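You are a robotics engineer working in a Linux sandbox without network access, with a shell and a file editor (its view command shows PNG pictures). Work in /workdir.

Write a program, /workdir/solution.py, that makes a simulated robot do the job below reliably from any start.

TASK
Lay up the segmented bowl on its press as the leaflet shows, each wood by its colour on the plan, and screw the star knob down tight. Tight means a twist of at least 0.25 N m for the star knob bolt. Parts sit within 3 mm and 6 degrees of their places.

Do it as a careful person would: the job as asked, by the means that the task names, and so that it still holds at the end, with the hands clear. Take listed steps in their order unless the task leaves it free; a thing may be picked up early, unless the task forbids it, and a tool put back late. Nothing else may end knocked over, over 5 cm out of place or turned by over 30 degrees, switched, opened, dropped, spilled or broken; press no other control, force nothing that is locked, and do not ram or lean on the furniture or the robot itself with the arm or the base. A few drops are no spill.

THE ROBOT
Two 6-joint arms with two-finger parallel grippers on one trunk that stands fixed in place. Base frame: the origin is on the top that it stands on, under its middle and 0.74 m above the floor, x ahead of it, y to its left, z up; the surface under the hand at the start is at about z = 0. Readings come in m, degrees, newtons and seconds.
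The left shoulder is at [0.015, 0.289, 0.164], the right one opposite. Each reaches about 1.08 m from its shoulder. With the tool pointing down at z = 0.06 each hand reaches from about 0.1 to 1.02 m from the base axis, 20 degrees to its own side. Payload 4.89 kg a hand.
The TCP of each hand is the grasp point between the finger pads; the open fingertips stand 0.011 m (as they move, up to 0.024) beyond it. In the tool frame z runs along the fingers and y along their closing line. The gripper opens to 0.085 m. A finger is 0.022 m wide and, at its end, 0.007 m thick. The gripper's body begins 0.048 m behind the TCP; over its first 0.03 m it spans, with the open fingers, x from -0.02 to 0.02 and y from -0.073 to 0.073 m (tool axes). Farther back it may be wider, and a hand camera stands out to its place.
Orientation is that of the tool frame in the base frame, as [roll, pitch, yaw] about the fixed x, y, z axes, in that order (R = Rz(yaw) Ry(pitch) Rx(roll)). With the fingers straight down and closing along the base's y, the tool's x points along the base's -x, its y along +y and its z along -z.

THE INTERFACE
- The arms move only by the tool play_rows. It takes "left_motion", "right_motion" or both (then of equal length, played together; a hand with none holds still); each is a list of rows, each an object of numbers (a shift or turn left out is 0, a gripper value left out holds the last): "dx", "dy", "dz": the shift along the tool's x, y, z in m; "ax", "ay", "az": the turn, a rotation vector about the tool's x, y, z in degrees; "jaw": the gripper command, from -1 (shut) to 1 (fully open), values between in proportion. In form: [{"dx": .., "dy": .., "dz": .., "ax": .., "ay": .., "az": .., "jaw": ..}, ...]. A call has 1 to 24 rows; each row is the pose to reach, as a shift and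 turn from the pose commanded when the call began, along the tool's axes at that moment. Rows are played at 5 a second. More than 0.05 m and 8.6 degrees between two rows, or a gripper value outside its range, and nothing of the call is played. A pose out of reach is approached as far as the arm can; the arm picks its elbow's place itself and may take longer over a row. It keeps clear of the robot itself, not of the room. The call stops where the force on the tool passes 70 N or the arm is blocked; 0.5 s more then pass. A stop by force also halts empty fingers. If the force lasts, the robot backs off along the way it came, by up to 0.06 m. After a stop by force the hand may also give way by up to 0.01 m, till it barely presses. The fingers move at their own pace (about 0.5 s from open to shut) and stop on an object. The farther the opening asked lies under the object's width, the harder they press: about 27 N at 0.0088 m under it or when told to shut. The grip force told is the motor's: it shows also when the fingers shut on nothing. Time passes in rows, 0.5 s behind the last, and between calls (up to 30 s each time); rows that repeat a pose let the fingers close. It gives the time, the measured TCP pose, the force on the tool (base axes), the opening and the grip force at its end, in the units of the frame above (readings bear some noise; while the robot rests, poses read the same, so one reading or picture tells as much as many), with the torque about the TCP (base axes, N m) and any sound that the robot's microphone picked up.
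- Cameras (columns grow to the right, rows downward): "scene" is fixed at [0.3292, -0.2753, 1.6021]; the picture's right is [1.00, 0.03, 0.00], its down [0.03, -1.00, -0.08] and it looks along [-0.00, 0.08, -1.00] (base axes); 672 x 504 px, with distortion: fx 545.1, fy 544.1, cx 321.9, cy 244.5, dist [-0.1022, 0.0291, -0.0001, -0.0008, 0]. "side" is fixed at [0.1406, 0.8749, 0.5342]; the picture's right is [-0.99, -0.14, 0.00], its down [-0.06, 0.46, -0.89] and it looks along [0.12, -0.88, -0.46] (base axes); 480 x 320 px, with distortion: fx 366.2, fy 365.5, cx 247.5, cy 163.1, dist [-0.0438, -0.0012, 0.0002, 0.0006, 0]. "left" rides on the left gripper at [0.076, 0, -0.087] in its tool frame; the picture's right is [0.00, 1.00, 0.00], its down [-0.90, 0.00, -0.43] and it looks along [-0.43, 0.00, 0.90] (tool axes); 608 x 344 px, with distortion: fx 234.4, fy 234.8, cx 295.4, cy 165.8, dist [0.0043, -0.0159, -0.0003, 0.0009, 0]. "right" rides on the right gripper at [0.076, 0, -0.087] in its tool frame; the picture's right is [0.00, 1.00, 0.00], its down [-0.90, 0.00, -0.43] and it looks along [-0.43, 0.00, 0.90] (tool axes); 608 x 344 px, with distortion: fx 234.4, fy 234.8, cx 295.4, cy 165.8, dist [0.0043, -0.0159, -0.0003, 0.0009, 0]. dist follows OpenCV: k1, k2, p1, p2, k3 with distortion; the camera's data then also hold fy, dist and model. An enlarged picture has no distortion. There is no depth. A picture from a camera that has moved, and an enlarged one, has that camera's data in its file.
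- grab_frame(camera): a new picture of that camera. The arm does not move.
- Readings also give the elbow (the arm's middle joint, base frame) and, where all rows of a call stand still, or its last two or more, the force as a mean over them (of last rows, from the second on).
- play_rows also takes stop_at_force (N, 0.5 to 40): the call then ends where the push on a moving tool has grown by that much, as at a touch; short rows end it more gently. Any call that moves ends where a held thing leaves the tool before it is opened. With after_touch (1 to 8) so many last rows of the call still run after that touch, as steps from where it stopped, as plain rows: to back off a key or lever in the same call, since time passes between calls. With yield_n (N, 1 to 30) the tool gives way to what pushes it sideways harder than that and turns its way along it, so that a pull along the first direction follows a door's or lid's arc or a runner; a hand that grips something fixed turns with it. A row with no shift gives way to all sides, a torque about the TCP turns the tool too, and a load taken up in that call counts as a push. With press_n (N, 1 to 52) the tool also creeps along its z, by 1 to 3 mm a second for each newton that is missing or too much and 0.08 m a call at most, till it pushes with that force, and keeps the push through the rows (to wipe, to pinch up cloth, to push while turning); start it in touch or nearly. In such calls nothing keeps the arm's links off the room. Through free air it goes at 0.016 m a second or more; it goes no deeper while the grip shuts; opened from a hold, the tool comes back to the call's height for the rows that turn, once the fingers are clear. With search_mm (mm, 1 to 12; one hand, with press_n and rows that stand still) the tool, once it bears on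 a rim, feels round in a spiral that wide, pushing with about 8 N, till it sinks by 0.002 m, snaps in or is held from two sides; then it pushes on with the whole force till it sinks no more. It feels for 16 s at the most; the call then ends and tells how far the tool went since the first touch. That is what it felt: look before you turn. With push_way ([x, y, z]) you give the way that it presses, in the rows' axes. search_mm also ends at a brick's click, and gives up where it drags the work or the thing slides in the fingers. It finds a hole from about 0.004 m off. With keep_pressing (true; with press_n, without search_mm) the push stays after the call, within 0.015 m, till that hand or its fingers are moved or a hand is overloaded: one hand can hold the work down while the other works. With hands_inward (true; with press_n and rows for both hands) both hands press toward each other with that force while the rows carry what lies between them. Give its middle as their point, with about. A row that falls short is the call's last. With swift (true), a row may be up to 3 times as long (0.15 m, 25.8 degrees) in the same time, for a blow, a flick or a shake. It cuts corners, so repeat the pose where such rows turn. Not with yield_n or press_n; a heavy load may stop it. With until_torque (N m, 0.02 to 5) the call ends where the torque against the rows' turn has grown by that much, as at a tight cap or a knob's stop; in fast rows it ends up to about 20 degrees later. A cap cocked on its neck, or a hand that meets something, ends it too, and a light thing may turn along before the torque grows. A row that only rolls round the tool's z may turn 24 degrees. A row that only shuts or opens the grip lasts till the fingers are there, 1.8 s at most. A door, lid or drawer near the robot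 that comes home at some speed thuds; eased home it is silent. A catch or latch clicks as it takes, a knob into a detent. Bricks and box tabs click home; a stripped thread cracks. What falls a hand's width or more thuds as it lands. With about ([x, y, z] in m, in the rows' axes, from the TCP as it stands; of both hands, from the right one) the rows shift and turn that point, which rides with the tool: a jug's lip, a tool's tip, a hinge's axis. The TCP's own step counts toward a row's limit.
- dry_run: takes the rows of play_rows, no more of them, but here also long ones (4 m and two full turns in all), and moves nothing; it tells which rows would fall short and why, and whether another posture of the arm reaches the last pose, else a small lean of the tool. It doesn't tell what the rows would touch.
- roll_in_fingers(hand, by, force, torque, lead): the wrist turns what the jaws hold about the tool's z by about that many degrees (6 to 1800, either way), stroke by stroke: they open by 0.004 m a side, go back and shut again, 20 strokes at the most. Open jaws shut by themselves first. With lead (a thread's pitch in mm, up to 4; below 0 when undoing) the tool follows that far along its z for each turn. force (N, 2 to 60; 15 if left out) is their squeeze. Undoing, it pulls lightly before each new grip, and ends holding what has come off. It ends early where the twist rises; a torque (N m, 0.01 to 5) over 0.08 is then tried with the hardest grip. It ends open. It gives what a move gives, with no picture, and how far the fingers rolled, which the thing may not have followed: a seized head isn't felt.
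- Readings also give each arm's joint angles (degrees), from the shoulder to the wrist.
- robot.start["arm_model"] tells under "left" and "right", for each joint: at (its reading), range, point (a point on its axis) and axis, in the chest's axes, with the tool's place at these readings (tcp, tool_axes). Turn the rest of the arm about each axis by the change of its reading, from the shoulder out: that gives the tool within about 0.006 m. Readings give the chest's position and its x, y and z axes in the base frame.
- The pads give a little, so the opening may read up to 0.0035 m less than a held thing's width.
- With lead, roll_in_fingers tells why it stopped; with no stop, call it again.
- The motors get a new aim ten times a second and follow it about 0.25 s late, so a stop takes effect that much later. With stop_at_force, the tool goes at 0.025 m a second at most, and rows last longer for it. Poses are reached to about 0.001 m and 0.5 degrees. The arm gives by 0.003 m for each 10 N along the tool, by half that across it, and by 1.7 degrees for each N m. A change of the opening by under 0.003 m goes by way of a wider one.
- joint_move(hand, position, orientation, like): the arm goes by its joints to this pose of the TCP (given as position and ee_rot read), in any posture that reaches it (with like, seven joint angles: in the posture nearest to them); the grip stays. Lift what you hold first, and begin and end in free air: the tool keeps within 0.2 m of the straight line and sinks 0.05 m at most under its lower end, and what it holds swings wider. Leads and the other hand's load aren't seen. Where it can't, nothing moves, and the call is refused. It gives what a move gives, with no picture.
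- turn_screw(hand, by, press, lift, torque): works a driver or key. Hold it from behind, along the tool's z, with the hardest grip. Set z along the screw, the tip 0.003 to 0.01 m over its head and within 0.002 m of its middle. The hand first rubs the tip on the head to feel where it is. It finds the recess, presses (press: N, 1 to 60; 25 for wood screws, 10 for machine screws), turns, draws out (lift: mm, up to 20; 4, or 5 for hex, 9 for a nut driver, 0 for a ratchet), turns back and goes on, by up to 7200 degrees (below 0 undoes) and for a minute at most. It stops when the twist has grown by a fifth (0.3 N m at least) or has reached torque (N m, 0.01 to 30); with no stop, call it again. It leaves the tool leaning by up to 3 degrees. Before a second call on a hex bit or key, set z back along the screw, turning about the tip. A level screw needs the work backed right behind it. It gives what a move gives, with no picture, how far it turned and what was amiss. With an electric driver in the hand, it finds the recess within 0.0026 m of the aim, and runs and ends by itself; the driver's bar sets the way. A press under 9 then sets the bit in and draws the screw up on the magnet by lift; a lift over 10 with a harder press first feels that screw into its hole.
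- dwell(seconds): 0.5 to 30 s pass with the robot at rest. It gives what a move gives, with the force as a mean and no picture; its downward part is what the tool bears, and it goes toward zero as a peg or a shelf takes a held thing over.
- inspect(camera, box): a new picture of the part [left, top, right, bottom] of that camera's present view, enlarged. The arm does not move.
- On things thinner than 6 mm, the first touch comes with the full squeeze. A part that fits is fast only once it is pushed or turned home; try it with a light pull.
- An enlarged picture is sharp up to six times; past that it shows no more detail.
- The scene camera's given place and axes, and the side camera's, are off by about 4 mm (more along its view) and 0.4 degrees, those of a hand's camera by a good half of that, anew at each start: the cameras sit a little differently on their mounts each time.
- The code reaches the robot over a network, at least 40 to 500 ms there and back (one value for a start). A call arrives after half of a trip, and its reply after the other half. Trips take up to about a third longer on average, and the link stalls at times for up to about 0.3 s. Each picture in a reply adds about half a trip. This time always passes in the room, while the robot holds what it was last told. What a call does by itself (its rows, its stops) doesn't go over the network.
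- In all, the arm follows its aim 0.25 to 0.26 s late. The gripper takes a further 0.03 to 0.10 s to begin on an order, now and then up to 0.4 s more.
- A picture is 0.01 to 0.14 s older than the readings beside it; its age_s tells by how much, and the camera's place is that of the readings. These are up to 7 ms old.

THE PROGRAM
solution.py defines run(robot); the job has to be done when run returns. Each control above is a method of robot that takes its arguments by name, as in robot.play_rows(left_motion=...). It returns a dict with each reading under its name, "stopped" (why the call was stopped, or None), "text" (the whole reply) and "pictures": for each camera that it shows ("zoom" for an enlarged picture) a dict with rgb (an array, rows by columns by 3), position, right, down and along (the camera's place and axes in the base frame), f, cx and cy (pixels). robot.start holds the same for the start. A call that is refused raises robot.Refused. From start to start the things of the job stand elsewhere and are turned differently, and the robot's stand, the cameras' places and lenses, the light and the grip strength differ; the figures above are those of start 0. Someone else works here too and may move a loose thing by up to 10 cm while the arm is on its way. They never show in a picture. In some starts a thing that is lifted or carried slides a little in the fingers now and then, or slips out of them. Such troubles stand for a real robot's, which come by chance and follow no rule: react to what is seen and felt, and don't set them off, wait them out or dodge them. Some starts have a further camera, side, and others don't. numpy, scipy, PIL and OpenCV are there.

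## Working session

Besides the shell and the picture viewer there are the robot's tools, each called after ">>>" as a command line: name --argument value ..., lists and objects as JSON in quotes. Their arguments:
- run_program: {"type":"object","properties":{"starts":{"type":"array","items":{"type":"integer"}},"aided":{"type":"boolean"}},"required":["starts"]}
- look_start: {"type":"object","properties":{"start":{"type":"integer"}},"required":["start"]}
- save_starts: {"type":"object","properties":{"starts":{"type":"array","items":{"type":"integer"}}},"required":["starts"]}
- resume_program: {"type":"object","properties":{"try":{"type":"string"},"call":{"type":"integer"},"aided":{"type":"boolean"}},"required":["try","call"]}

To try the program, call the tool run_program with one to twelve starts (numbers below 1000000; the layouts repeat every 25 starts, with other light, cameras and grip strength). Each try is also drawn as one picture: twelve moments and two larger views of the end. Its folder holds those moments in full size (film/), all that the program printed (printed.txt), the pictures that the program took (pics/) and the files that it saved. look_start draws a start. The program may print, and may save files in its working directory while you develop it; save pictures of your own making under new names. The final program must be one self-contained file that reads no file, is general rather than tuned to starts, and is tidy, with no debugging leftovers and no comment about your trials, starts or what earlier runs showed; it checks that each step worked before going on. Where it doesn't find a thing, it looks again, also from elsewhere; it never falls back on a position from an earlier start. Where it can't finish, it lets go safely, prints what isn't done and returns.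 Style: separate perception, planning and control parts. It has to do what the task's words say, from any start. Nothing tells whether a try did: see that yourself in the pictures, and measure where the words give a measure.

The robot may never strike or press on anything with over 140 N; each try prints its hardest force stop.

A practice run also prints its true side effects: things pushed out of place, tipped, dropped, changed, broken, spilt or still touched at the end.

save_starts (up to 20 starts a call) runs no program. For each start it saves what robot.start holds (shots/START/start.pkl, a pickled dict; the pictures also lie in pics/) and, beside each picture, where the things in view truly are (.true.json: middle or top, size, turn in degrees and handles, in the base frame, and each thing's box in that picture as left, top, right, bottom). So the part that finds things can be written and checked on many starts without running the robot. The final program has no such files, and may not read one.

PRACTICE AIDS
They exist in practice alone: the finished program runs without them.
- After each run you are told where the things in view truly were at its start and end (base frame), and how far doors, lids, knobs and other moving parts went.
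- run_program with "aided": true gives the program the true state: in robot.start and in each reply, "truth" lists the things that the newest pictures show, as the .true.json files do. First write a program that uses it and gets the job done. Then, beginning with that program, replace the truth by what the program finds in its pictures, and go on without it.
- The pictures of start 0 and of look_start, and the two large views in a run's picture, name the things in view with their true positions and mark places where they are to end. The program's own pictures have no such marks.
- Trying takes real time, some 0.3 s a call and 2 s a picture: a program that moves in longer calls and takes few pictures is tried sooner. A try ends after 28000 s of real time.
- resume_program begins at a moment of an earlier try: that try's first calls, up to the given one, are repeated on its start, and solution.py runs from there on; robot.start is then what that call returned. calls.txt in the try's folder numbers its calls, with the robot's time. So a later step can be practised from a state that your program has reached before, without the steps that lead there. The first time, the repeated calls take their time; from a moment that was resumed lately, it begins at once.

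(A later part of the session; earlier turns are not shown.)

>>> run_program --starts '[215,223,202,206,207,208,209,210,212,213,214,216]'

```text
start 215: the program ran to its end; ended at 1253 s after 718 calls; force stops 0; side effects: none; picture: runs/033_start215/film.png
truly, at the start (base frame, m): short cream segment middle [0.209, -0.074, 0.016], turned 114.0 degrees; short brown segment middle [0.268, 0.203, 0.016], turned -84.0 degrees; short cream segment middle [0.162, 0.3, 0.016], turned 44.0 degrees; short brown segment middle [0.327, 0.158, 0.016], turned -77.0 degrees; short cream segment middle [0.067, 0.093, 0.016], turned -160.0 degrees; short brown segment middle [0.379, 0.045, 0.016], turned -112.0 degrees; short cream segment middle [0.28, 0.06, 0.016], turned -69.0 degrees; short brown segment middle [0.312, 0.37, 0.016], turned -70.0 degrees; long red segment middle [0.525, -0.059, 0.016], turned -62.0 degrees; long cream segment middle [0.512, 0.16, 0.011], turned -75.0 degrees; long red segment middle [0.43, 0.275, 0.016], turned 78.0 degrees; long cream segment middle [0.37, 0.245, 0.011], turned -102.0 degrees; long red segment middle [0.579, 0.09, 0.016], turned 103.0 degrees; long cream segment middle [0.441, 0.136, 0.011], turned -91.0 degrees; long red segment middle [0.471, 0.041, 0.016], turned -76.0 degrees; long cream segment middle [0.448, 0.385, 0.011], turned -105.0 degrees
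truly, at the end (base frame, m): short cream segment middle [0.322, -0.15, 0.047], turned 90.0 degrees; short brown segment middle [0.421, -0.109, 0.047], turned -45.0 degrees; short cream segment middle [0.38, -0.092, 0.047], turned 0.0 degrees; short brown segment middle [0.339, -0.109, 0.047], turned 46.0 degrees; short cream segment middle [0.38, -0.208, 0.048], turned -179.0 degrees; short brown segment middle [0.421, -0.191, 0.048], turned -134.0 degrees; short cream segment middle [0.438, -0.15, 0.047], turned -90.0 degrees; short brown segment middle [0.339, -0.191, 0.048], turned 135.0 degrees; long red segment middle [0.407, -0.085, 0.069], turned -22.0 degrees; long cream segment middle [0.353, -0.085, 0.065], turned 22.0 degrees; long red segment middle [0.353, -0.215, 0.069], turned 158.0 degrees; long cream segment middle [0.407, -0.215, 0.065], turned -157.0 degrees; long red segment middle [0.315, -0.123, 0.069], turned 68.0 degrees; long cream segment middle [0.445, -0.122, 0.065], turned -68.0 degrees; long red segment middle [0.445, -0.176, 0.069], turned -113.0 degrees; long cream segment middle [0.315, -0.176, 0.065], turned 112.0 degrees
shifted: bolt holder, out of the arm's way
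seated: short cream segment, 0.7 mm and 0.1 degrees from its place
seated: short cream segment, 0.6 mm and 0.2 degrees from its place
seated: short cream segment, 0.6 mm and 0.2 degrees from its place
seated: short cream segment, 0.7 mm and 0.3 degrees from its place
seated: short brown segment, 0.8 mm and 0.3 degrees from its place
seated: short brown segment, 0.5 mm and 0.4 degrees from its place
seated: short brown segment, 0.5 mm and 0.2 degrees from its place
seated: short brown segment, 0.8 mm and 0.3 degrees from its place
seated: long red segment, 0.4 mm and 0.3 degrees from its place
seated: long red segment, 1.0 mm and 0.3 degrees from its place
seated: long red segment, 0.7 mm and 0.4 degrees from its place
seated: long red segment, 1.0 mm and 0.3 degrees from its place
seated: long cream segment, 0.9 mm and 0.3 degrees from its place
seated: long cream segment, 0.8 mm and 0.7 degrees from its place
seated: long cream segment, 0.9 mm and 0.5 degrees from its place
seated: long cream segment, 0.5 mm and 0.3 degrees from its place
seated: rim ring, 1.1 mm and 0.4 degrees from its place
seated: pressure plate, 0.5 mm and 0.1 degrees from its place
seated: washer, 1.4 mm and 0.1 degrees from its place
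tightened: star knob, by 1918 degrees to a twist of 0.57 N m
done: the bowl is laid up and the star knob is tight

start 223: the program ran to its end; ended at 1280 s after 744 calls; force stops 0; side effects: none; picture: runs/033_start223/film.png
truly, at the start (base frame, m): short cream segment middle [0.116, 0.0, 0.016], turned 92.0 degrees; short brown segment middle [0.257, 0.096, 0.016], turned -86.0 degrees; short cream segment middle [0.124, 0.225, 0.016], turned 65.0 degrees; short brown segment middle [0.348, 0.135, 0.016], turned -7.0 degrees; short cream segment middle [0.177, 0.127, 0.016], turned 62.0 degrees; short brown segment middle [0.326, 0.04, 0.016], turned -103.0 degrees; short cream segment middle [0.196, -0.015, 0.016], turned 75.0 degrees; short brown segment middle [0.413, 0.383, 0.016], turned 65.0 degrees; long red segment middle [0.416, 0.043, 0.016], turned -87.0 degrees; long cream segment middle [0.499, 0.186, 0.011], turned 173.0 degrees; long red segment middle [0.428, 0.247, 0.016], turned -90.0 degrees; long cream segment middle [0.323, 0.26, 0.011], turned -18.0 degrees; long red segment middle [0.542, -0.024, 0.016], turned -95.0 degrees; long cream segment middle [0.43, 0.131, 0.011], turned -87.0 degrees; long red segment middle [0.496, 0.091, 0.016], turned -114.0 degrees; long cream segment middle [0.531, 0.292, 0.011], turned -72.0 degrees
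truly, at the end (base frame, m): short cream segment middle [0.38, -0.208, 0.047], turned 180.0 degrees; short brown segment middle [0.339, -0.191, 0.047], turned 134.0 degrees; short cream segment middle [0.438, -0.15, 0.048], turned -89.0 degrees; short brown segment middle [0.421, -0.109, 0.048], turned -44.0 degrees; short cream segment middle [0.38, -0.092, 0.047], turned 0.0 degrees; short brown segment middle [0.421, -0.191, 0.048], turned -134.0 degrees; short cream segment middle [0.322, -0.15, 0.047], turned 89.0 degrees; short brown segment middle [0.339, -0.109, 0.047], turned 46.0 degrees; long red segment middle [0.406, -0.085, 0.069], turned -23.0 degrees; long cream segment middle [0.315, -0.176, 0.065], turned 113.0 degrees; long red segment middle [0.315, -0.123, 0.069], turned 67.0 degrees; long cream segment middle [0.353, -0.085, 0.065], turned 22.0 degrees; long red segment middle [0.445, -0.176, 0.069], turned -113.0 degrees; long cream segment middle [0.445, -0.123, 0.065], turned -67.0 degrees; long red segment middle [0.353, -0.214, 0.069], turned 158.0 degrees; long cream segment middle [0.407, -0.214, 0.065], turned -158.0 degrees
trouble: the bolt holder is not where it was
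shifted: bolt holder, out of the arm's way
seated: short cream segment, 0.6 mm and 0.2 degrees from its place
seated: short cream segment, 0.5 mm and 0.2 degrees from its place
seated: short cream segment, 0.4 mm and 0.2 degrees from its place
seated: short cream segment, 0.8 mm and 0.1 degrees from its place
seated: short brown segment, 0.8 mm and 0.1 degrees from its place
seated: short brown segment, 0.4 mm and 0.3 degrees from its place
seated: short brown segment, 0.4 mm and 0.6 degrees from its place
trouble: the short brown segment is not where it was
seated: short brown segment, 0.4 mm and 0.2 degrees from its place
seated: long red segment, 1.2 mm and 0.2 degrees from its place
seated: long red segment, 1.6 mm and 0.4 degrees from its place
seated: long red segment, 1.2 mm and 0.2 degrees from its place
seated: long red segment, 1.5 mm and 0.4 degrees from its place
seated: long cream segment, 0.7 mm and 0.2 degrees from its place
seated: long cream segment, 1.2 mm and 0.3 degrees from its place
seated: long cream segment, 0.7 mm and 0.4 degrees from its place
seated: long cream segment, 1.1 mm and 0.6 degrees from its place
seated: rim ring, 0.9 mm and 0.3 degrees from its place
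seated: pressure plate, 0.9 mm and 0.1 degrees from its place
seated: washer, 0.9 mm and 0.2 degrees from its place
tightened: star knob, by 1900 degrees to a twist of 0.51 N m
done: the bowl is laid up and the star knob is tight

start 202: the program ran to its end; ended at 1179 s after 616 calls; force stops 0; side effects: none; picture: runs/033_start202/film.png
truly, at the start (base frame, m): short cream segment middle [0.087, 0.162, 0.016], turned 22.0 degrees; short brown segment middle [0.252, 0.201, 0.016], turned 55.0 degrees; short cream segment middle [0.117, 0.292, 0.016], turned -84.0 degrees; short brown segment middle [0.362, 0.24, 0.016], turned -92.0 degrees; short cream segment middle [0.16, 0.197, 0.016], turned -95.0 degrees; short brown segment middle [0.315, 0.17, 0.016], turned -88.0 degrees; short cream segment middle [0.231, 0.071, 0.016], turned -129.0 degrees; short brown segment middle [0.188, 0.387, 0.016], turned 56.0 degrees; long red segment middle [0.42, 0.149, 0.016], turned -93.0 degrees; long cream segment middle [0.531, 0.211, 0.011], turned 151.0 degrees; long red segment middle [0.432, 0.338, 0.016], turned -110.0 degrees; long cream segment middle [0.373, 0.336, 0.011], turned -93.0 degrees; long red segment middle [0.575, 0.128, 0.016], turned -84.0 degrees; long cream segment middle [0.44, 0.24, 0.011], turned -85.0 degrees; long red segment middle [0.52, 0.116, 0.016], turned -82.0 degrees; long cream segment middle [0.556, 0.331, 0.011], turned -141.0 degrees
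truly, at the end (base frame, m): short cream segment middle [0.38, 0.008, 0.047], turned 0.0 degrees; short brown segment middle [0.339, -0.009, 0.047], turned 46.0 degrees; short cream segment middle [0.322, -0.05, 0.047], turned 91.0 degrees; short brown segment middle [0.421, -0.009, 0.047], turned -45.0 degrees; short cream segment middle [0.438, -0.05, 0.048], turned -90.0 degrees; short brown segment middle [0.421, -0.091, 0.048], turned -136.0 degrees; short cream segment middle [0.38, -0.108, 0.048], turned 180.0 degrees; short brown segment middle [0.339, -0.091, 0.047], turned 135.0 degrees; long red segment middle [0.445, -0.077, 0.069], turned -112.0 degrees; long cream segment middle [0.316, -0.077, 0.065], turned 112.0 degrees; long red segment middle [0.315, -0.023, 0.069], turned 67.0 degrees; long cream segment middle [0.406, -0.115, 0.065], turned -158.0 degrees; long red segment middle [0.353, -0.115, 0.069], turned 157.0 degrees; long cream segment middle [0.444, -0.023, 0.065], turned -68.0 degrees; long red segment middle [0.407, 0.015, 0.069], turned -23.0 degrees; long cream segment middle [0.353, 0.015, 0.065], turned 22.0 degrees
seated: short cream segment, 0.5 mm and 0.4 degrees from its place
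seated: short cream segment, 0.5 mm and 0.2 degrees from its place
seated: short cream segment, 0.6 mm and 0.3 degrees from its place
seated: short cream segment, 0.3 mm and 0.3 degrees from its place
seated: short brown segment, 0.5 mm and 0.5 degrees from its place
seated: short brown segment, 0.6 mm and 0.4 degrees from its place
seated: short brown segment, 0.1 mm and 0.2 degrees from its place
seated: short brown segment, 0.9 mm and 0.3 degrees from its place
seated: long red segment, 1.2 mm and 0.3 degrees from its place
seated: long red segment, 0.9 mm and 0.4 degrees from its place
seated: long red segment, 1.2 mm and 0.6 degrees from its place
seated: long red segment, 1.1 mm and 0.3 degrees from its place
seated: long cream segment, 0.6 mm and 0.4 degrees from its place
seated: long cream segment, 1.0 mm and 0.2 degrees from its place
seated: long cream segment, 1.1 mm and 0.4 degrees from its place
seated: long cream segment, 0.6 mm and 0.4 degrees from its place
seated: rim ring, 0.5 mm and 0.2 degrees from its place
seated: pressure plate, 0.4 mm and 0.1 degrees from its place
seated: washer, 1.1 mm and 0.1 degrees from its place
tightened: star knob, by 1900 degrees to a twist of 0.53 N m
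done: the bowl is laid up and the star knob is tight

start 206: the program ran to its end; ended at 1184 s after 664 calls; force stops 0; side effects: none; picture: runs/033_start206/film.png
truly, at the start (base frame, m): short cream segment middle [0.173, 0.018, 0.016], turned 77.0 degrees; short brown segment middle [0.252, 0.12, 0.016], turned -102.0 degrees; short cream segment middle [0.107, 0.189, 0.016], turned -168.0 degrees; short brown segment middle [0.257, 0.04, 0.016], turned -120.0 degrees; short cream segment middle [0.129, 0.114, 0.016], turned -54.0 degrees; short brown segment middle [0.36, 0.059, 0.016], turned -83.0 degrees; short cream segment middle [0.239, -0.074, 0.016], turned -106.0 degrees; short brown segment middle [0.217, 0.223, 0.016], turned -74.0 degrees; long red segment middle [0.426, 0.044, 0.016], turned -83.0 degrees; long cream segment middle [0.539, 0.173, 0.011], turned -57.0 degrees; long red segment middle [0.43, 0.255, 0.016], turned -76.0 degrees; long cream segment middle [0.371, 0.25, 0.011], turned -97.0 degrees; long red segment middle [0.548, 0.073, 0.016], turned -101.0 degrees; long cream segment middle [0.458, 0.136, 0.011], turned -79.0 degrees; long red segment middle [0.514, -0.034, 0.016], turned -73.0 degrees; long cream segment middle [0.542, 0.277, 0.011], turned -52.0 degrees
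truly, at the end (base frame, m): short cream segment middle [0.322, -0.15, 0.047], turned 90.0 degrees; short brown segment middle [0.339, -0.191, 0.047], turned 135.0 degrees; short cream segment middle [0.38, -0.208, 0.048], turned -179.0 degrees; short brown segment middle [0.421, -0.191, 0.048], turned -134.0 degrees; short cream segment middle [0.38, -0.092, 0.047], turned 0.0 degrees; short brown segment middle [0.421, -0.109, 0.048], turned -45.0 degrees; short cream segment middle [0.438, -0.15, 0.048], turned -89.0 degrees; short brown segment middle [0.339, -0.109, 0.047], turned 44.0 degrees; long red segment middle [0.445, -0.177, 0.069], turned -112.0 degrees; long cream segment middle [0.444, -0.124, 0.065], turned -67.0 degrees; long red segment middle [0.407, -0.085, 0.069], turned -23.0 degrees; long cream segment middle [0.315, -0.177, 0.065], turned 113.0 degrees; long red segment middle [0.353, -0.214, 0.069], turned 158.0 degrees; long cream segment middle [0.407, -0.214, 0.065], turned -158.0 degrees; long red segment middle [0.315, -0.123, 0.069], turned 67.0 degrees; long cream segment middle [0.354, -0.086, 0.065], turned 23.0 degrees
seated: short cream segment, 0.4 mm and 0.3 degrees from its place
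seated: short cream segment, 0.6 mm and 0.4 degrees from its place
seated: short cream segment, 0.9 mm and 0.2 degrees from its place
seated: short cream segment, 0.6 mm and 0.4 degrees from its place
seated: short brown segment, 0.4 mm and 0.3 degrees from its place
seated: short brown segment, 0.7 mm and 0.3 degrees from its place
seated: short brown segment, 0.9 mm and 0.1 degrees from its place
seated: short brown segment, 0.5 mm and 0.3 degrees from its place
seated: long red segment, 0.8 mm and 0.1 degrees from its place
trouble: the long red segment is not where it was
seated: long red segment, 1.1 mm and 0.4 degrees from its place
seated: long red segment, 0.8 mm and 0.2 degrees from its place
seated: long red segment, 1.0 mm and 0.3 degrees from its place
seated: long cream segment, 0.8 mm and 0.4 degrees from its place
seated: long cream segment, 0.8 mm and 0.1 degrees from its place
seated: long cream segment, 1.1 mm and 0.3 degrees from its place
seated: long cream segment, 0.7 mm and 0.3 degrees from its place
seated: rim ring, 1.4 mm and 0.2 degrees from its place
seated: pressure plate, 1.3 mm and 0.0 degrees from its place
seated: washer, 1.3 mm and 0.1 degrees from its place
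tightened: star knob, by 1884 degrees to a twist of 0.53 N m
done: the bowl is laid up and the star knob is tight

start 207: the program ran to its end; ended at 1372 s after 667 calls; force stops 0; side effects: none; picture: runs/033_start207/film.png
truly, at the start (base frame, m): short cream segment middle [0.168, 0.036, 0.016], turned 123.0 degrees; short brown segment middle [0.183, 0.209, 0.016], turned -116.0 degrees; short cream segment middle [0.195, 0.368, 0.016], turned 170.0 degrees; short brown segment middle [0.309, 0.198, 0.016], turned -169.0 degrees; short cream segment middle [0.096, 0.284, 0.016], turned 148.0 degrees; short brown segment middle [0.331, 0.117, 0.016], turned -90.0 degrees; short cream segment middle [0.255, 0.081, 0.016], turned -116.0 degrees; short brown segment middle [0.274, 0.283, 0.016], turned -87.0 degrees; long red segment middle [0.385, 0.107, 0.016], turned -98.0 degrees; long cream segment middle [0.442, 0.167, 0.011], turned -90.0 degrees; long red segment middle [0.4, 0.422, 0.016], turned 143.0 degrees; long cream segment middle [0.347, 0.303, 0.011], turned 49.0 degrees; long red segment middle [0.511, 0.164, 0.016], turned 143.0 degrees; long cream segment middle [0.378, 0.196, 0.011], turned -89.0 degrees; long red segment middle [0.513, 0.052, 0.016], turned -61.0 degrees; long cream segment middle [0.448, 0.302, 0.011], turned -103.0 degrees
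truly, at the end (base frame, m): short cream segment middle [0.272, -0.1, 0.048], turned 89.0 degrees; short brown segment middle [0.371, -0.141, 0.047], turned -135.0 degrees; short cream segment middle [0.33, -0.042, 0.048], turned 2.0 degrees; short brown segment middle [0.289, -0.141, 0.048], turned 134.0 degrees; short cream segment middle [0.33, -0.158, 0.047], turned 179.0 degrees; short brown segment middle [0.371, -0.059, 0.047], turned -45.0 degrees; short cream segment middle [0.388, -0.1, 0.047], turned -90.0 degrees; short brown segment middle [0.289, -0.059, 0.048], turned 45.0 degrees; long red segment middle [0.357, -0.035, 0.069], turned -23.0 degrees; long cream segment middle [0.395, -0.074, 0.065], turned -67.0 degrees; long red segment middle [0.303, -0.164, 0.069], turned 158.0 degrees; long cream segment middle [0.303, -0.036, 0.065], turned 22.0 degrees; long red segment middle [0.265, -0.073, 0.069], turned 67.0 degrees; long cream segment middle [0.265, -0.126, 0.065], turned 112.0 degrees; long red segment middle [0.395, -0.127, 0.069], turned -112.0 degrees; long cream segment middle [0.357, -0.166, 0.065], turned -157.0 degrees
seated: short cream segment, 0.9 mm and 0.2 degrees from its place
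seated: short cream segment, 0.6 mm and 0.4 degrees from its place
seated: short cream segment, 0.8 mm and 0.2 degrees from its place
seated: short cream segment, 1.1 mm and 0.2 degrees from its place
seated: short brown segment, 0.6 mm and 0.2 degrees from its place
seated: short brown segment, 0.9 mm and 0.2 degrees from its place
trouble: the short brown segment is not where it was
seated: short brown segment, 0.4 mm and 0.1 degrees from its place
seated: short brown segment, 0.6 mm and 0.2 degrees from its place
seated: long red segment, 0.6 mm and 0.2 degrees from its place
seated: long red segment, 1.1 mm and 0.5 degrees from its place
seated: long red segment, 1.0 mm and 0.5 degrees from its place
seated: long red segment, 0.5 mm and 0.4 degrees from its place
seated: long cream segment, 0.9 mm and 0.7 degrees from its place
seated: long cream segment, 0.4 mm and 0.3 degrees from its place
seated: long cream segment, 0.3 mm and 0.2 degrees from its place
seated: long cream segment, 0.9 mm and 0.4 degrees from its place
seated: rim ring, 0.9 mm and 0.1 degrees from its place
seated: pressure plate, 0.5 mm and 0.2 degrees from its place
seated: washer, 1.5 mm and 0.3 degrees from its place
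tightened: star knob, by 1894 degrees to a twist of 0.50 N m
done: the bowl is laid up and the star knob is tight

start 208: the program ran to its end; ended at 1105 s after 611 calls; force stops 0; side effects: none; picture: runs/033_start208/film.png
truly, at the start (base frame, m): short cream segment middle [0.237, 0.025, 0.016], turned -94.0 degrees; short brown segment middle [0.306, 0.183, 0.016], turned -66.0 degrees; short cream segment middle [0.124, 0.21, 0.016], turned -76.0 degrees; short brown segment middle [0.311, 0.084, 0.016], turned -71.0 degrees; short cream segment middle [0.229, 0.166, 0.016], turned 38.0 degrees; short brown segment middle [0.367, 0.067, 0.016], turned 86.0 degrees; short cream segment middle [0.186, -0.068, 0.016], turned -101.0 degrees; short brown segment middle [0.209, 0.328, 0.016], turned 54.0 degrees; long red segment middle [0.427, 0.03, 0.016], turned -103.0 degrees; long cream segment middle [0.552, 0.172, 0.011], turned -71.0 degrees; long red segment middle [0.382, 0.259, 0.016], turned -94.0 degrees; long cream segment middle [0.389, 0.373, 0.011], turned 39.0 degrees; long red segment middle [0.542, 0.017, 0.016], turned 85.0 degrees; long cream segment middle [0.467, 0.152, 0.011], turned -74.0 degrees; long red segment middle [0.486, 0.042, 0.016], turned -95.0 degrees; long cream segment middle [0.518, 0.309, 0.011], turned 70.0 degrees
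truly, at the end (base frame, m): short cream segment middle [0.38, -0.208, 0.047], turned 179.0 degrees; short brown segment middle [0.421, -0.191, 0.047], turned -136.0 degrees; short brown segment middle [0.421, -0.109, 0.047], turned -46.0 degrees; short cream segment middle [0.38, -0.092, 0.048], turned 2.0 degrees; short brown segment middle [0.339, -0.109, 0.048], turned 46.0 degrees; long red segment middle [0.445, -0.177, 0.069], turned -112.0 degrees; long cream segment middle [0.406, -0.215, 0.065], turned -157.0 degrees; long red segment middle [0.353, -0.215, 0.069], turned 157.0 degrees; long cream segment middle [0.352, -0.086, 0.065], turned 22.0 degrees; long red segment middle [0.315, -0.123, 0.069], turned 68.0 degrees; long cream segment middle [0.445, -0.123, 0.065], turned -68.0 degrees; long red segment middle [0.406, -0.085, 0.069], turned -22.0 degrees; long cream segment middle [0.316, -0.177, 0.065], turned 112.0 degrees; brown rim ring middle [0.38, -0.15, 0.082], turned 90.0 degrees; round press plate middle [0.38, -0.15, 0.099], turned 31.0 degrees; thick washer middle [0.38, -0.15, 0.12], turned 68.0 degrees
seated: short cream segment, 0.5 mm and 0.6 degrees from its place
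seated: short cream segment, 0.7 mm and 0.4 degrees from its place
seated: short cream segment, 0.6 mm and 0.1 degrees from its place
seated: short cream segment, 0.4 mm and 0.2 degrees from its place
seated: short brown segment, 1.0 mm and 0.2 degrees from its place
seated: short brown segment, 0.4 mm and 0.2 degrees from its place
seated: short brown segment, 0.4 mm and 0.3 degrees from its place
seated: short brown segment, 0.6 mm and 0.2 degrees from its place
seated: long red segment, 0.3 mm and 0.1 degrees from its place
seated: long red segment, 0.8 mm and 0.2 degrees from its place
seated: long red segment, 0.7 mm and 0.4 degrees from its place
seated: long red segment, 1.0 mm and 0.5 degrees from its place
seated: long cream segment, 0.6 mm and 0.2 degrees from its place
seated: long cream segment, 1.1 mm and 0.4 degrees from its place
seated: long cream segment, 1.3 mm and 0.2 degrees from its place
seated: long cream segment, 1.1 mm and 0.5 degrees from its place
seated: rim ring, 0.7 mm and 0.2 degrees from its place
seated: pressure plate, 0.2 mm and 0.1 degrees from its place
seated: washer, 1.1 mm and 0.1 degrees from its place
tightened: star knob, by 1890 degrees to a twist of 0.53 N m
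done: the bowl is laid up and the star knob is tight

start 209: the program ran to its end; ended at 1190 s after 591 calls; force stops 0; side effects: none; picture: runs/033_start209/film.png
truly, at the start (base frame, m): short cream segment middle [0.177, 0.002, 0.016], turned -98.0 degrees; short brown segment middle [0.301, 0.246, 0.016], turned -67.0 degrees; short cream segment middle [0.175, 0.186, 0.016], turned -80.0 degrees; short brown segment middle [0.375, 0.227, 0.016], turned -91.0 degrees; short cream segment middle [0.224, 0.273, 0.016], turned -61.0 degrees; short brown segment middle [0.385, 0.123, 0.016], turned -85.0 degrees; short cream segment middle [0.28, 0.102, 0.016], turned -10.0 degrees; short brown segment middle [0.225, 0.438, 0.016], turned -63.0 degrees; long red segment middle [0.465, 0.134, 0.016], turned -60.0 degrees; long cream segment middle [0.475, 0.241, 0.011], turned -91.0 degrees; long red segment middle [0.365, 0.452, 0.016], turned 124.0 degrees; long cream segment middle [0.368, 0.338, 0.011], turned -75.0 degrees; long red segment middle [0.561, 0.199, 0.016], turned -39.0 degrees; long cream segment middle [0.426, 0.222, 0.011], turned -93.0 degrees; long red segment middle [0.548, 0.102, 0.016], turned -65.0 degrees; long cream segment middle [0.491, 0.343, 0.011], turned -150.0 degrees
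truly, at the end (base frame, m): short cream segment middle [0.38, -0.108, 0.047], turned 179.0 degrees; short brown segment middle [0.421, -0.091, 0.047], turned -134.0 degrees; short cream segment middle [0.438, -0.05, 0.048], turned -91.0 degrees; short brown segment middle [0.339, -0.01, 0.047], turned 45.0 degrees; short cream segment middle [0.322, -0.05, 0.047], turned 91.0 degrees; short brown segment middle [0.421, -0.009, 0.048], turned -44.0 degrees; short cream segment middle [0.38, 0.008, 0.048], turned 1.0 degrees; short brown segment middle [0.339, -0.091, 0.047], turned 134.0 degrees; long red segment middle [0.407, 0.014, 0.069], turned -22.0 degrees; long cream segment middle [0.353, 0.014, 0.065], turned 23.0 degrees; long red segment middle [0.353, -0.114, 0.069], turned 157.0 degrees; long cream segment middle [0.407, -0.116, 0.065], turned -158.0 degrees; long red segment middle [0.315, -0.023, 0.069], turned 68.0 degrees; long cream segment middle [0.445, -0.023, 0.065], turned -68.0 degrees; long red segment middle [0.444, -0.077, 0.069], turned -112.0 degrees; long cream segment middle [0.316, -0.076, 0.065], turned 113.0 degrees
seated: short cream segment, 1.0 mm and 0.3 degrees from its place
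seated: short cream segment, 1.0 mm and 0.2 degrees from its place
seated: short cream segment, 1.1 mm and 0.2 degrees from its place
seated: short cream segment, 0.8 mm and 0.4 degrees from its place
seated: short brown segment, 0.9 mm and 0.2 degrees from its place
seated: short brown segment, 0.9 mm and 0.4 degrees from its place
seated: short brown segment, 0.9 mm and 0.5 degrees from its place
seated: short brown segment, 0.8 mm and 0.2 degrees from its place
seated: long red segment, 0.7 mm and 0.1 degrees from its place
seated: long red segment, 1.1 mm and 0.2 degrees from its place
seated: long red segment, 0.5 mm and 0.5 degrees from its place
seated: long red segment, 0.8 mm and 0.5 degrees from its place
seated: long cream segment, 1.0 mm and 0.3 degrees from its place
seated: long cream segment, 0.7 mm and 0.2 degrees from its place
seated: long cream segment, 0.9 mm and 0.4 degrees from its place
seated: long cream segment, 1.3 mm and 0.2 degrees from its place
seated: rim ring, 0.4 mm and 0.1 degrees from its place
seated: pressure plate, 0.6 mm and 0.2 degrees from its place
seated: washer, 1.1 mm and 0.3 degrees from its place
tightened: star knob, by 1901 degrees to a twist of 0.53 N m
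done: the bowl is laid up and the star knob is tight

start 210: the program ran to its end; ended at 1491 s after 729 calls; force stops 0; side effects: none; picture: runs/033_start210/film.png
truly, at the start (base frame, m): short cream segment middle [0.143, 0.078, 0.016], turned 47.0 degrees; short brown segment middle [0.218, 0.213, 0.016], turned -95.0 degrees; short cream segment middle [0.161, 0.324, 0.016], turned -65.0 degrees; short brown segment middle [0.346, 0.256, 0.016], turned -67.0 degrees; short cream segment middle [0.149, 0.174, 0.016], turned 95.0 degrees; short brown segment middle [0.33, 0.12, 0.016], turned 77.0 degrees; short cream segment middle [0.236, 0.092, 0.016], turned 40.0 degrees; short brown segment middle [0.275, 0.342, 0.016], turned -62.0 degrees; long red segment middle [0.428, 0.145, 0.016], turned -94.0 degrees; long cream segment middle [0.564, 0.249, 0.011], turned 35.0 degrees; long red segment middle [0.427, 0.353, 0.016], turned -83.0 degrees; long cream segment middle [0.37, 0.346, 0.011], turned -79.0 degrees; long red segment middle [0.557, 0.01, 0.016], turned -96.0 degrees; long cream segment middle [0.451, 0.25, 0.011], turned -69.0 degrees; long red segment middle [0.525, 0.106, 0.016], turned -107.0 degrees; long cream segment middle [0.545, 0.365, 0.011], turned -105.0 degrees
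truly, at the end (base frame, m): short cream segment middle [0.438, -0.05, 0.048], turned -89.0 degrees; short brown segment middle [0.421, -0.091, 0.047], turned -135.0 degrees; short cream segment middle [0.38, -0.108, 0.047], turned -180.0 degrees; short brown segment middle [0.421, -0.009, 0.048], turned -44.0 degrees; short cream segment middle [0.322, -0.05, 0.047], turned 89.0 degrees; short brown segment middle [0.339, -0.009, 0.048], turned 45.0 degrees; short cream segment middle [0.38, 0.008, 0.048], turned 1.0 degrees; short brown segment middle [0.339, -0.091, 0.047], turned 135.0 degrees; long red segment middle [0.407, 0.014, 0.069], turned -23.0 degrees; long cream segment middle [0.353, 0.014, 0.065], turned 22.0 degrees; long red segment middle [0.353, -0.115, 0.069], turned 158.0 degrees; long cream segment middle [0.315, -0.076, 0.065], turned 112.0 degrees; long red segment middle [0.315, -0.023, 0.069], turned 67.0 degrees; long cream segment middle [0.445, -0.023, 0.065], turned -67.0 degrees; long red segment middle [0.445, -0.077, 0.069], turned -113.0 degrees; long cream segment middle [0.407, -0.114, 0.065], turned -158.0 degrees
seated: short cream segment, 0.4 mm and 0.2 degrees from its place
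seated: short cream segment, 0.6 mm and 0.2 degrees from its place
seated: short cream segment, 0.7 mm and 0.2 degrees from its place
seated: short cream segment, 0.5 mm and 0.4 degrees from its place
seated: short brown segment, 0.4 mm and 0.2 degrees from its place
seated: short brown segment, 0.5 mm and 0.3 degrees from its place
seated: short brown segment, 0.7 mm and 0.2 degrees from its place
seated: short brown segment, 1.1 mm and 0.4 degrees from its place
trouble: the long red segment is not where it was
trouble: the left arm stopped on its way: stopped in row 1 (left hand): the held thing left the tool; the commanded pose is now the measured one
seated: long red segment, 0.5 mm and 0.3 degrees from its place
seated: long red segment, 0.6 mm and 0.5 degrees from its place
trouble: the long red segment is not where it was
seated: long red segment, 0.4 mm and 0.2 degrees from its place
seated: long red segment, 1.0 mm and 0.6 degrees from its place
seated: long cream segment, 0.6 mm and 0.3 degrees from its place
seated: long cream segment, 0.3 mm and 0.3 degrees from its place
seated: long cream segment, 0.4 mm and 0.8 degrees from its place
trouble: the left arm stopped on its way: stopped in row 11 (left hand): the held thing left the tool; the commanded pose is now the measured one
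seated: long cream segment, 0.8 mm and 0.3 degrees from its place
seated: rim ring, 0.5 mm and 0.3 degrees from its place
seated: pressure plate, 0.2 mm and 0.1 degrees from its place
seated: washer, 0.6 mm and 0.3 degrees from its place
tightened: star knob, by 1896 degrees to a twist of 0.52 N m
done: the bowl is laid up and the star knob is tight

start 212: the program ran to its end; ended at 1425 s after 685 calls; force stops 0; side effects: none; picture: runs/033_start212/film.png
truly, at the start (base frame, m): short cream segment middle [0.164, 0.152, 0.016], turned -91.0 degrees; short brown segment middle [0.3, 0.227, 0.016], turned -67.0 degrees; short cream segment middle [0.158, 0.245, 0.016], turned -64.0 degrees; short brown segment middle [0.485, 0.179, 0.016], turned -83.0 degrees; short cream segment middle [0.23, 0.269, 0.016], turned 80.0 degrees; short brown segment middle [0.268, 0.117, 0.016], turned -96.0 degrees; short cream segment middle [0.237, 0.042, 0.016], turned -38.0 degrees; short brown segment middle [0.235, 0.372, 0.016], turned -66.0 degrees; long red segment middle [0.424, 0.151, 0.016], turned -73.0 degrees; long cream segment middle [0.566, 0.244, 0.011], turned -74.0 degrees; long red segment middle [0.415, 0.358, 0.016], turned -92.0 degrees; long cream segment middle [0.361, 0.34, 0.011], turned -103.0 degrees; long red segment middle [0.519, 0.041, 0.016], turned 132.0 degrees; long cream segment middle [0.419, 0.25, 0.011], turned -89.0 degrees; long red segment middle [0.554, 0.153, 0.016], turned -106.0 degrees; long cream segment middle [0.493, 0.379, 0.011], turned 121.0 degrees
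truly, at the end (base frame, m): short cream segment middle [0.38, -0.108, 0.047], turned 179.0 degrees; short brown segment middle [0.339, -0.091, 0.048], turned 135.0 degrees; short cream segment middle [0.322, -0.05, 0.048], turned 89.0 degrees; short brown segment middle [0.421, -0.092, 0.047], turned -136.0 degrees; short cream segment middle [0.38, 0.008, 0.047], turned 0.0 degrees; short brown segment middle [0.421, -0.009, 0.047], turned -44.0 degrees; short cream segment middle [0.438, -0.05, 0.047], turned -90.0 degrees; short brown segment middle [0.339, -0.009, 0.048], turned 46.0 degrees; long red segment middle [0.445, -0.077, 0.069], turned -112.0 degrees; long cream segment middle [0.353, 0.015, 0.065], turned 22.0 degrees; long red segment middle [0.315, -0.023, 0.069], turned 68.0 degrees; long cream segment middle [0.406, -0.115, 0.065], turned -158.0 degrees; long red segment middle [0.353, -0.115, 0.069], turned 157.0 degrees; long cream segment middle [0.445, -0.023, 0.065], turned -68.0 degrees; long red segment middle [0.407, 0.015, 0.069], turned -22.0 degrees; long cream segment middle [0.315, -0.076, 0.065], turned 112.0 degrees
seated: short cream segment, 0.5 mm and 0.5 degrees from its place
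seated: short cream segment, 0.7 mm and 0.4 degrees from its place
seated: short cream segment, 0.5 mm and 0.3 degrees from its place
trouble: the short cream segment is not where it was
seated: short cream segment, 0.5 mm and 0.3 degrees from its place
seated: short brown segment, 0.7 mm and 0.2 degrees from its place
seated: short brown segment, 0.4 mm and 0.3 degrees from its place
seated: short brown segment, 0.3 mm and 0.5 degrees from its place
seated: short brown segment, 0.5 mm and 0.5 degrees from its place
seated: long red segment, 0.4 mm and 0.3 degrees from its place
seated: long red segment, 0.9 mm and 0.7 degrees from its place
seated: long red segment, 0.7 mm and 0.4 degrees from its place
seated: long red segment, 0.8 mm and 0.4 degrees from its place
seated: long cream segment, 0.8 mm and 0.6 degrees from its place
seated: long cream segment, 0.5 mm and 0.4 degrees from its place
seated: long cream segment, 1.2 mm and 0.2 degrees from its place
seated: long cream segment, 0.4 mm and 0.4 degrees from its place
seated: rim ring, 0.8 mm and 0.3 degrees from its place
seated: pressure plate, 0.7 mm and 0.0 degrees from its place
seated: washer, 0.9 mm and 0.0 degrees from its place
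tightened: star knob, by 1902 degrees to a twist of 0.54 N m
done: the bowl is laid up and the star knob is tight

start 213: the program ran to its end; ended at 1145 s after 604 calls; force stops 0; side effects: none; picture: runs/033_start213/film.png
truly, at the start (base frame, m): short cream segment middle [0.164, 0.111, 0.016], turned 122.0 degrees; short brown segment middle [0.278, 0.215, 0.016], turned -38.0 degrees; short cream segment middle [0.246, 0.399, 0.016], turned 166.0 degrees; short brown segment middle [0.365, 0.241, 0.016], turned -71.0 degrees; short cream segment middle [0.168, 0.267, 0.016], turned 147.0 degrees; short brown segment middle [0.378, 0.158, 0.016], turned -96.0 degrees; short cream segment middle [0.258, 0.105, 0.016], turned -124.0 degrees; short brown segment middle [0.401, 0.449, 0.016], turned 89.0 degrees; long red segment middle [0.436, 0.129, 0.016], turned 73.0 degrees; long cream segment middle [0.511, 0.249, 0.011], turned -99.0 degrees; long red segment middle [0.3, 0.308, 0.016], turned -87.0 degrees; long cream segment middle [0.399, 0.344, 0.011], turned -66.0 degrees; long red segment middle [0.551, 0.023, 0.016], turned 57.0 degrees; long cream segment middle [0.44, 0.233, 0.011], turned -98.0 degrees; long red segment middle [0.532, 0.147, 0.016], turned -129.0 degrees; long cream segment middle [0.509, 0.377, 0.011], turned -87.0 degrees
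truly, at the end (base frame, m): short cream segment middle [0.322, -0.05, 0.047], turned 88.0 degrees; short brown segment middle [0.421, -0.009, 0.047], turned -45.0 degrees; short cream segment middle [0.38, -0.108, 0.047], turned 179.0 degrees; short brown segment middle [0.339, -0.009, 0.048], turned 45.0 degrees; short cream segment middle [0.38, 0.008, 0.048], turned 0.0 degrees; short brown segment middle [0.421, -0.091, 0.047], turned -135.0 degrees; short cream segment middle [0.438, -0.05, 0.047], turned -91.0 degrees; short brown segment middle [0.339, -0.091, 0.047], turned 134.0 degrees; long red segment middle [0.316, -0.023, 0.069], turned 67.0 degrees; long cream segment middle [0.407, -0.115, 0.065], turned -157.0 degrees; long red segment middle [0.353, -0.114, 0.069], turned 157.0 degrees; long cream segment middle [0.354, 0.014, 0.065], turned 22.0 degrees; long red segment middle [0.407, 0.015, 0.069], turned -22.0 degrees; long cream segment middle [0.445, -0.023, 0.065], turned -67.0 degrees; long red segment middle [0.445, -0.077, 0.069], turned -112.0 degrees; long cream segment middle [0.315, -0.076, 0.065], turned 113.0 degrees
seated: short cream segment, 0.6 mm and 0.1 degrees from its place
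seated: short cream segment, 0.5 mm and 0.1 degrees from its place
seated: short cream segment, 0.4 mm and 0.2 degrees from its place
seated: short cream segment, 0.4 mm and 0.1 degrees from its place
seated: short brown segment, 0.8 mm and 0.2 degrees from its place
seated: short brown segment, 0.6 mm and 0.1 degrees from its place
seated: short brown segment, 0.9 mm and 0.2 degrees from its place
seated: short brown segment, 0.5 mm and 0.4 degrees from its place
seated: long red segment, 0.7 mm and 0.3 degrees from its place
seated: long red segment, 0.5 mm and 0.6 degrees from its place
seated: long red segment, 1.1 mm and 0.4 degrees from its place
seated: long red segment, 0.2 mm and 0.3 degrees from its place
seated: long cream segment, 0.5 mm and 0.4 degrees from its place
seated: long cream segment, 0.9 mm and 0.4 degrees from its place
seated: long cream segment, 0.9 mm and 0.4 degrees from its place
seated: long cream segment, 0.6 mm and 0.2 degrees from its place
seated: rim ring, 1.2 mm and 0.1 degrees from its place
seated: pressure plate, 1.5 mm and 0.1 degrees from its place
seated: washer, 1.0 mm and 0.2 degrees from its place
tightened: star knob, by 1902 degrees to a twist of 0.50 N m
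done: the bowl is laid up and the star knob is tight

start 214: the program ran to its end; ended at 1094 s after 640 calls; force stops 0; side effects: none; picture: runs/033_start214/film.png
truly, at the start (base frame, m): short cream segment middle [0.14, 0.009, 0.016], turned -62.0 degrees; short brown segment middle [0.183, 0.142, 0.016], turned -116.0 degrees; short cream segment middle [0.104, 0.253, 0.016], turned 58.0 degrees; short brown segment middle [0.353, 0.233, 0.016], turned -97.0 degrees; short cream segment middle [0.222, 0.241, 0.016], turned -8.0 degrees; short brown segment middle [0.352, 0.133, 0.016], turned -105.0 degrees; short cream segment middle [0.267, 0.112, 0.016], turned -65.0 degrees; short brown segment middle [0.304, 0.346, 0.016], turned -101.0 degrees; long red segment middle [0.428, 0.145, 0.016], turned -94.0 degrees; long cream segment middle [0.477, 0.253, 0.011], turned -90.0 degrees; long red segment middle [0.433, 0.363, 0.016], turned -86.0 degrees; long cream segment middle [0.381, 0.359, 0.011], turned -86.0 degrees; long red segment middle [0.551, 0.188, 0.016], turned -103.0 degrees; long cream segment middle [0.42, 0.263, 0.011], turned -94.0 degrees; long red segment middle [0.478, 0.158, 0.016], turned -94.0 degrees; long cream segment middle [0.506, 0.37, 0.011], turned -19.0 degrees
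truly, at the end (base frame, m): short cream segment middle [0.38, -0.108, 0.047], turned 180.0 degrees; short brown segment middle [0.339, -0.091, 0.048], turned 135.0 degrees; short cream segment middle [0.322, -0.05, 0.048], turned 91.0 degrees; short brown segment middle [0.421, -0.091, 0.047], turned -136.0 degrees; short cream segment middle [0.438, -0.05, 0.047], turned -90.0 degrees; short brown segment middle [0.339, -0.009, 0.048], turned 45.0 degrees; long red segment middle [0.353, -0.115, 0.069], turned 158.0 degrees; long cream segment middle [0.406, -0.114, 0.065], turned -157.0 degrees; long red segment middle [0.407, 0.015, 0.069], turned -22.0 degrees; long cream segment middle [0.445, -0.022, 0.065], turned -68.0 degrees; long red segment middle [0.445, -0.077, 0.069], turned -113.0 degrees; long cream segment middle [0.354, 0.014, 0.065], turned 22.0 degrees; long red segment middle [0.315, -0.023, 0.069], turned 67.0 degrees; long cream segment middle [0.315, -0.077, 0.065], turned 112.0 degrees; brown rim ring middle [0.38, -0.049, 0.082], turned 90.0 degrees; round press plate middle [0.38, -0.05, 0.099], turned -135.0 degrees
seated: short cream segment, 0.8 mm and 0.4 degrees from its place
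seated: short cream segment, 0.5 mm and 0.3 degrees from its place
seated: short cream segment, 0.9 mm and 0.1 degrees from its place
seated: short cream segment, 0.5 mm and 0.4 degrees from its place
seated: short brown segment, 0.3 mm and 0.4 degrees from its place
seated: short brown segment, 0.5 mm and 0.4 degrees from its place
seated: short brown segment, 0.2 mm and 0.2 degrees from its place
seated: short brown segment, 0.4 mm and 0.5 degrees from its place
seated: long red segment, 0.4 mm and 0.3 degrees from its place
seated: long red segment, 0.8 mm and 0.5 degrees from its place
seated: long red segment, 0.7 mm and 0.3 degrees from its place
seated: long red segment, 1.2 mm and 0.2 degrees from its place
seated: long cream segment, 1.1 mm and 0.3 degrees from its place
seated: long cream segment, 1.4 mm and 0.2 degrees from its place
seated: long cream segment, 0.6 mm and 0.2 degrees from its place
seated: long cream segment, 0.6 mm and 0.2 degrees from its place
seated: rim ring, 1.3 mm and 0.1 degrees from its place
seated: pressure plate, 0.5 mm and 0.1 degrees from its place
seated: washer, 0.9 mm and 0.1 degrees from its place
tightened: star knob, by 1898 degrees to a twist of 0.51 N m
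done: the bowl is laid up and the star knob is tight

start 216: the program ran to its end; ended at 1366 s after 705 calls; force stops 0; side effects: none; picture: runs/033_start216/film.png
truly, at the start (base frame, m): short cream segment middle [0.195, 0.154, 0.016], turned -66.0 degrees; short brown segment middle [0.306, 0.246, 0.016], turned -88.0 degrees; short cream segment middle [0.154, 0.294, 0.016], turned -78.0 degrees; short brown segment middle [0.363, 0.264, 0.016], turned -76.0 degrees; short cream segment middle [0.247, 0.258, 0.016], turned 88.0 degrees; short brown segment middle [0.36, 0.15, 0.016], turned -70.0 degrees; short cream segment middle [0.277, 0.171, 0.016], turned -91.0 degrees; short brown segment middle [0.277, 0.362, 0.016], turned 141.0 degrees; long red segment middle [0.418, 0.129, 0.016], turned -88.0 degrees; long cream segment middle [0.511, 0.264, 0.011], turned 143.0 degrees; long red segment middle [0.508, 0.347, 0.016], turned 155.0 degrees; long cream segment middle [0.371, 0.361, 0.011], turned -81.0 degrees; long red segment middle [0.534, 0.052, 0.016], turned -104.0 degrees; long cream segment middle [0.441, 0.254, 0.011], turned -91.0 degrees; long red segment middle [0.518, 0.142, 0.016], turned -77.0 degrees; long cream segment middle [0.406, 0.463, 0.011], turned 163.0 degrees
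truly, at the end (base frame, m): short cream segment middle [0.438, -0.05, 0.047], turned -90.0 degrees; short brown segment middle [0.421, -0.091, 0.047], turned -135.0 degrees; short cream segment middle [0.38, -0.108, 0.048], turned 179.0 degrees; short brown segment middle [0.339, -0.009, 0.047], turned 46.0 degrees; short cream segment middle [0.322, -0.05, 0.047], turned 90.0 degrees; short brown segment middle [0.421, -0.009, 0.047], turned -45.0 degrees; short cream segment middle [0.38, 0.008, 0.047], turned 0.0 degrees; short brown segment middle [0.339, -0.091, 0.048], turned 137.0 degrees; long red segment middle [0.407, 0.015, 0.069], turned -22.0 degrees; long cream segment middle [0.315, -0.077, 0.065], turned 112.0 degrees; long red segment middle [0.353, -0.114, 0.069], turned 157.0 degrees; long cream segment middle [0.353, 0.015, 0.065], turned -158.0 degrees; long red segment middle [0.444, -0.077, 0.069], turned -111.0 degrees; long cream segment middle [0.407, -0.115, 0.065], turned -158.0 degrees; long red segment middle [0.315, -0.023, 0.069], turned 67.0 degrees; long cream segment middle [0.445, -0.023, 0.065], turned -67.0 degrees
seated: short cream segment, 0.8 mm and 0.1 degrees from its place
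seated: short cream segment, 1.2 mm and 0.2 degrees from its place
seated: short cream segment, 0.8 mm and 0.5 degrees from its place
trouble: the short cream segment is not where it was
seated: short cream segment, 0.9 mm and 0.3 degrees from its place
seated: short brown segment, 0.6 mm and 0.3 degrees from its place
seated: short brown segment, 0.7 mm and 0.3 degrees from its place
seated: short brown segment, 0.7 mm and 0.4 degrees from its place
seated: short brown segment, 0.6 mm and 0.3 degrees from its place
seated: long red segment, 1.1 mm and 0.3 degrees from its place
seated: long red segment, 0.2 mm and 0.3 degrees from its place
seated: long red segment, 1.2 mm and 0.1 degrees from its place
seated: long red segment, 0.9 mm and 0.3 degrees from its place
trouble: the right arm stopped on its way: stopped in row 1 (right hand): the held thing left the tool; the commanded pose is now the measured one
seated: long cream segment, 0.8 mm and 0.3 degrees from its place
seated: long cream segment, 0.3 mm and 0.4 degrees from its place
seated: long cream segment, 0.4 mm and 0.4 degrees from its place
seated: long cream segment, 0.7 mm and 0.5 degrees from its place
seated: rim ring, 1.2 mm and 0.1 degrees from its place
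seated: pressure plate, 0.2 mm and 0.2 degrees from its place
trouble: the left arm stopped on its way: stopped in row 2 (left hand): the held thing left the tool; the commanded pose is now the measured one
seated: washer, 0.9 mm and 0.2 degrees from its place
tightened: star knob, by 1903 degrees to a twist of 0.54 N m
done: the bowl is laid up and the star knob is tight
```

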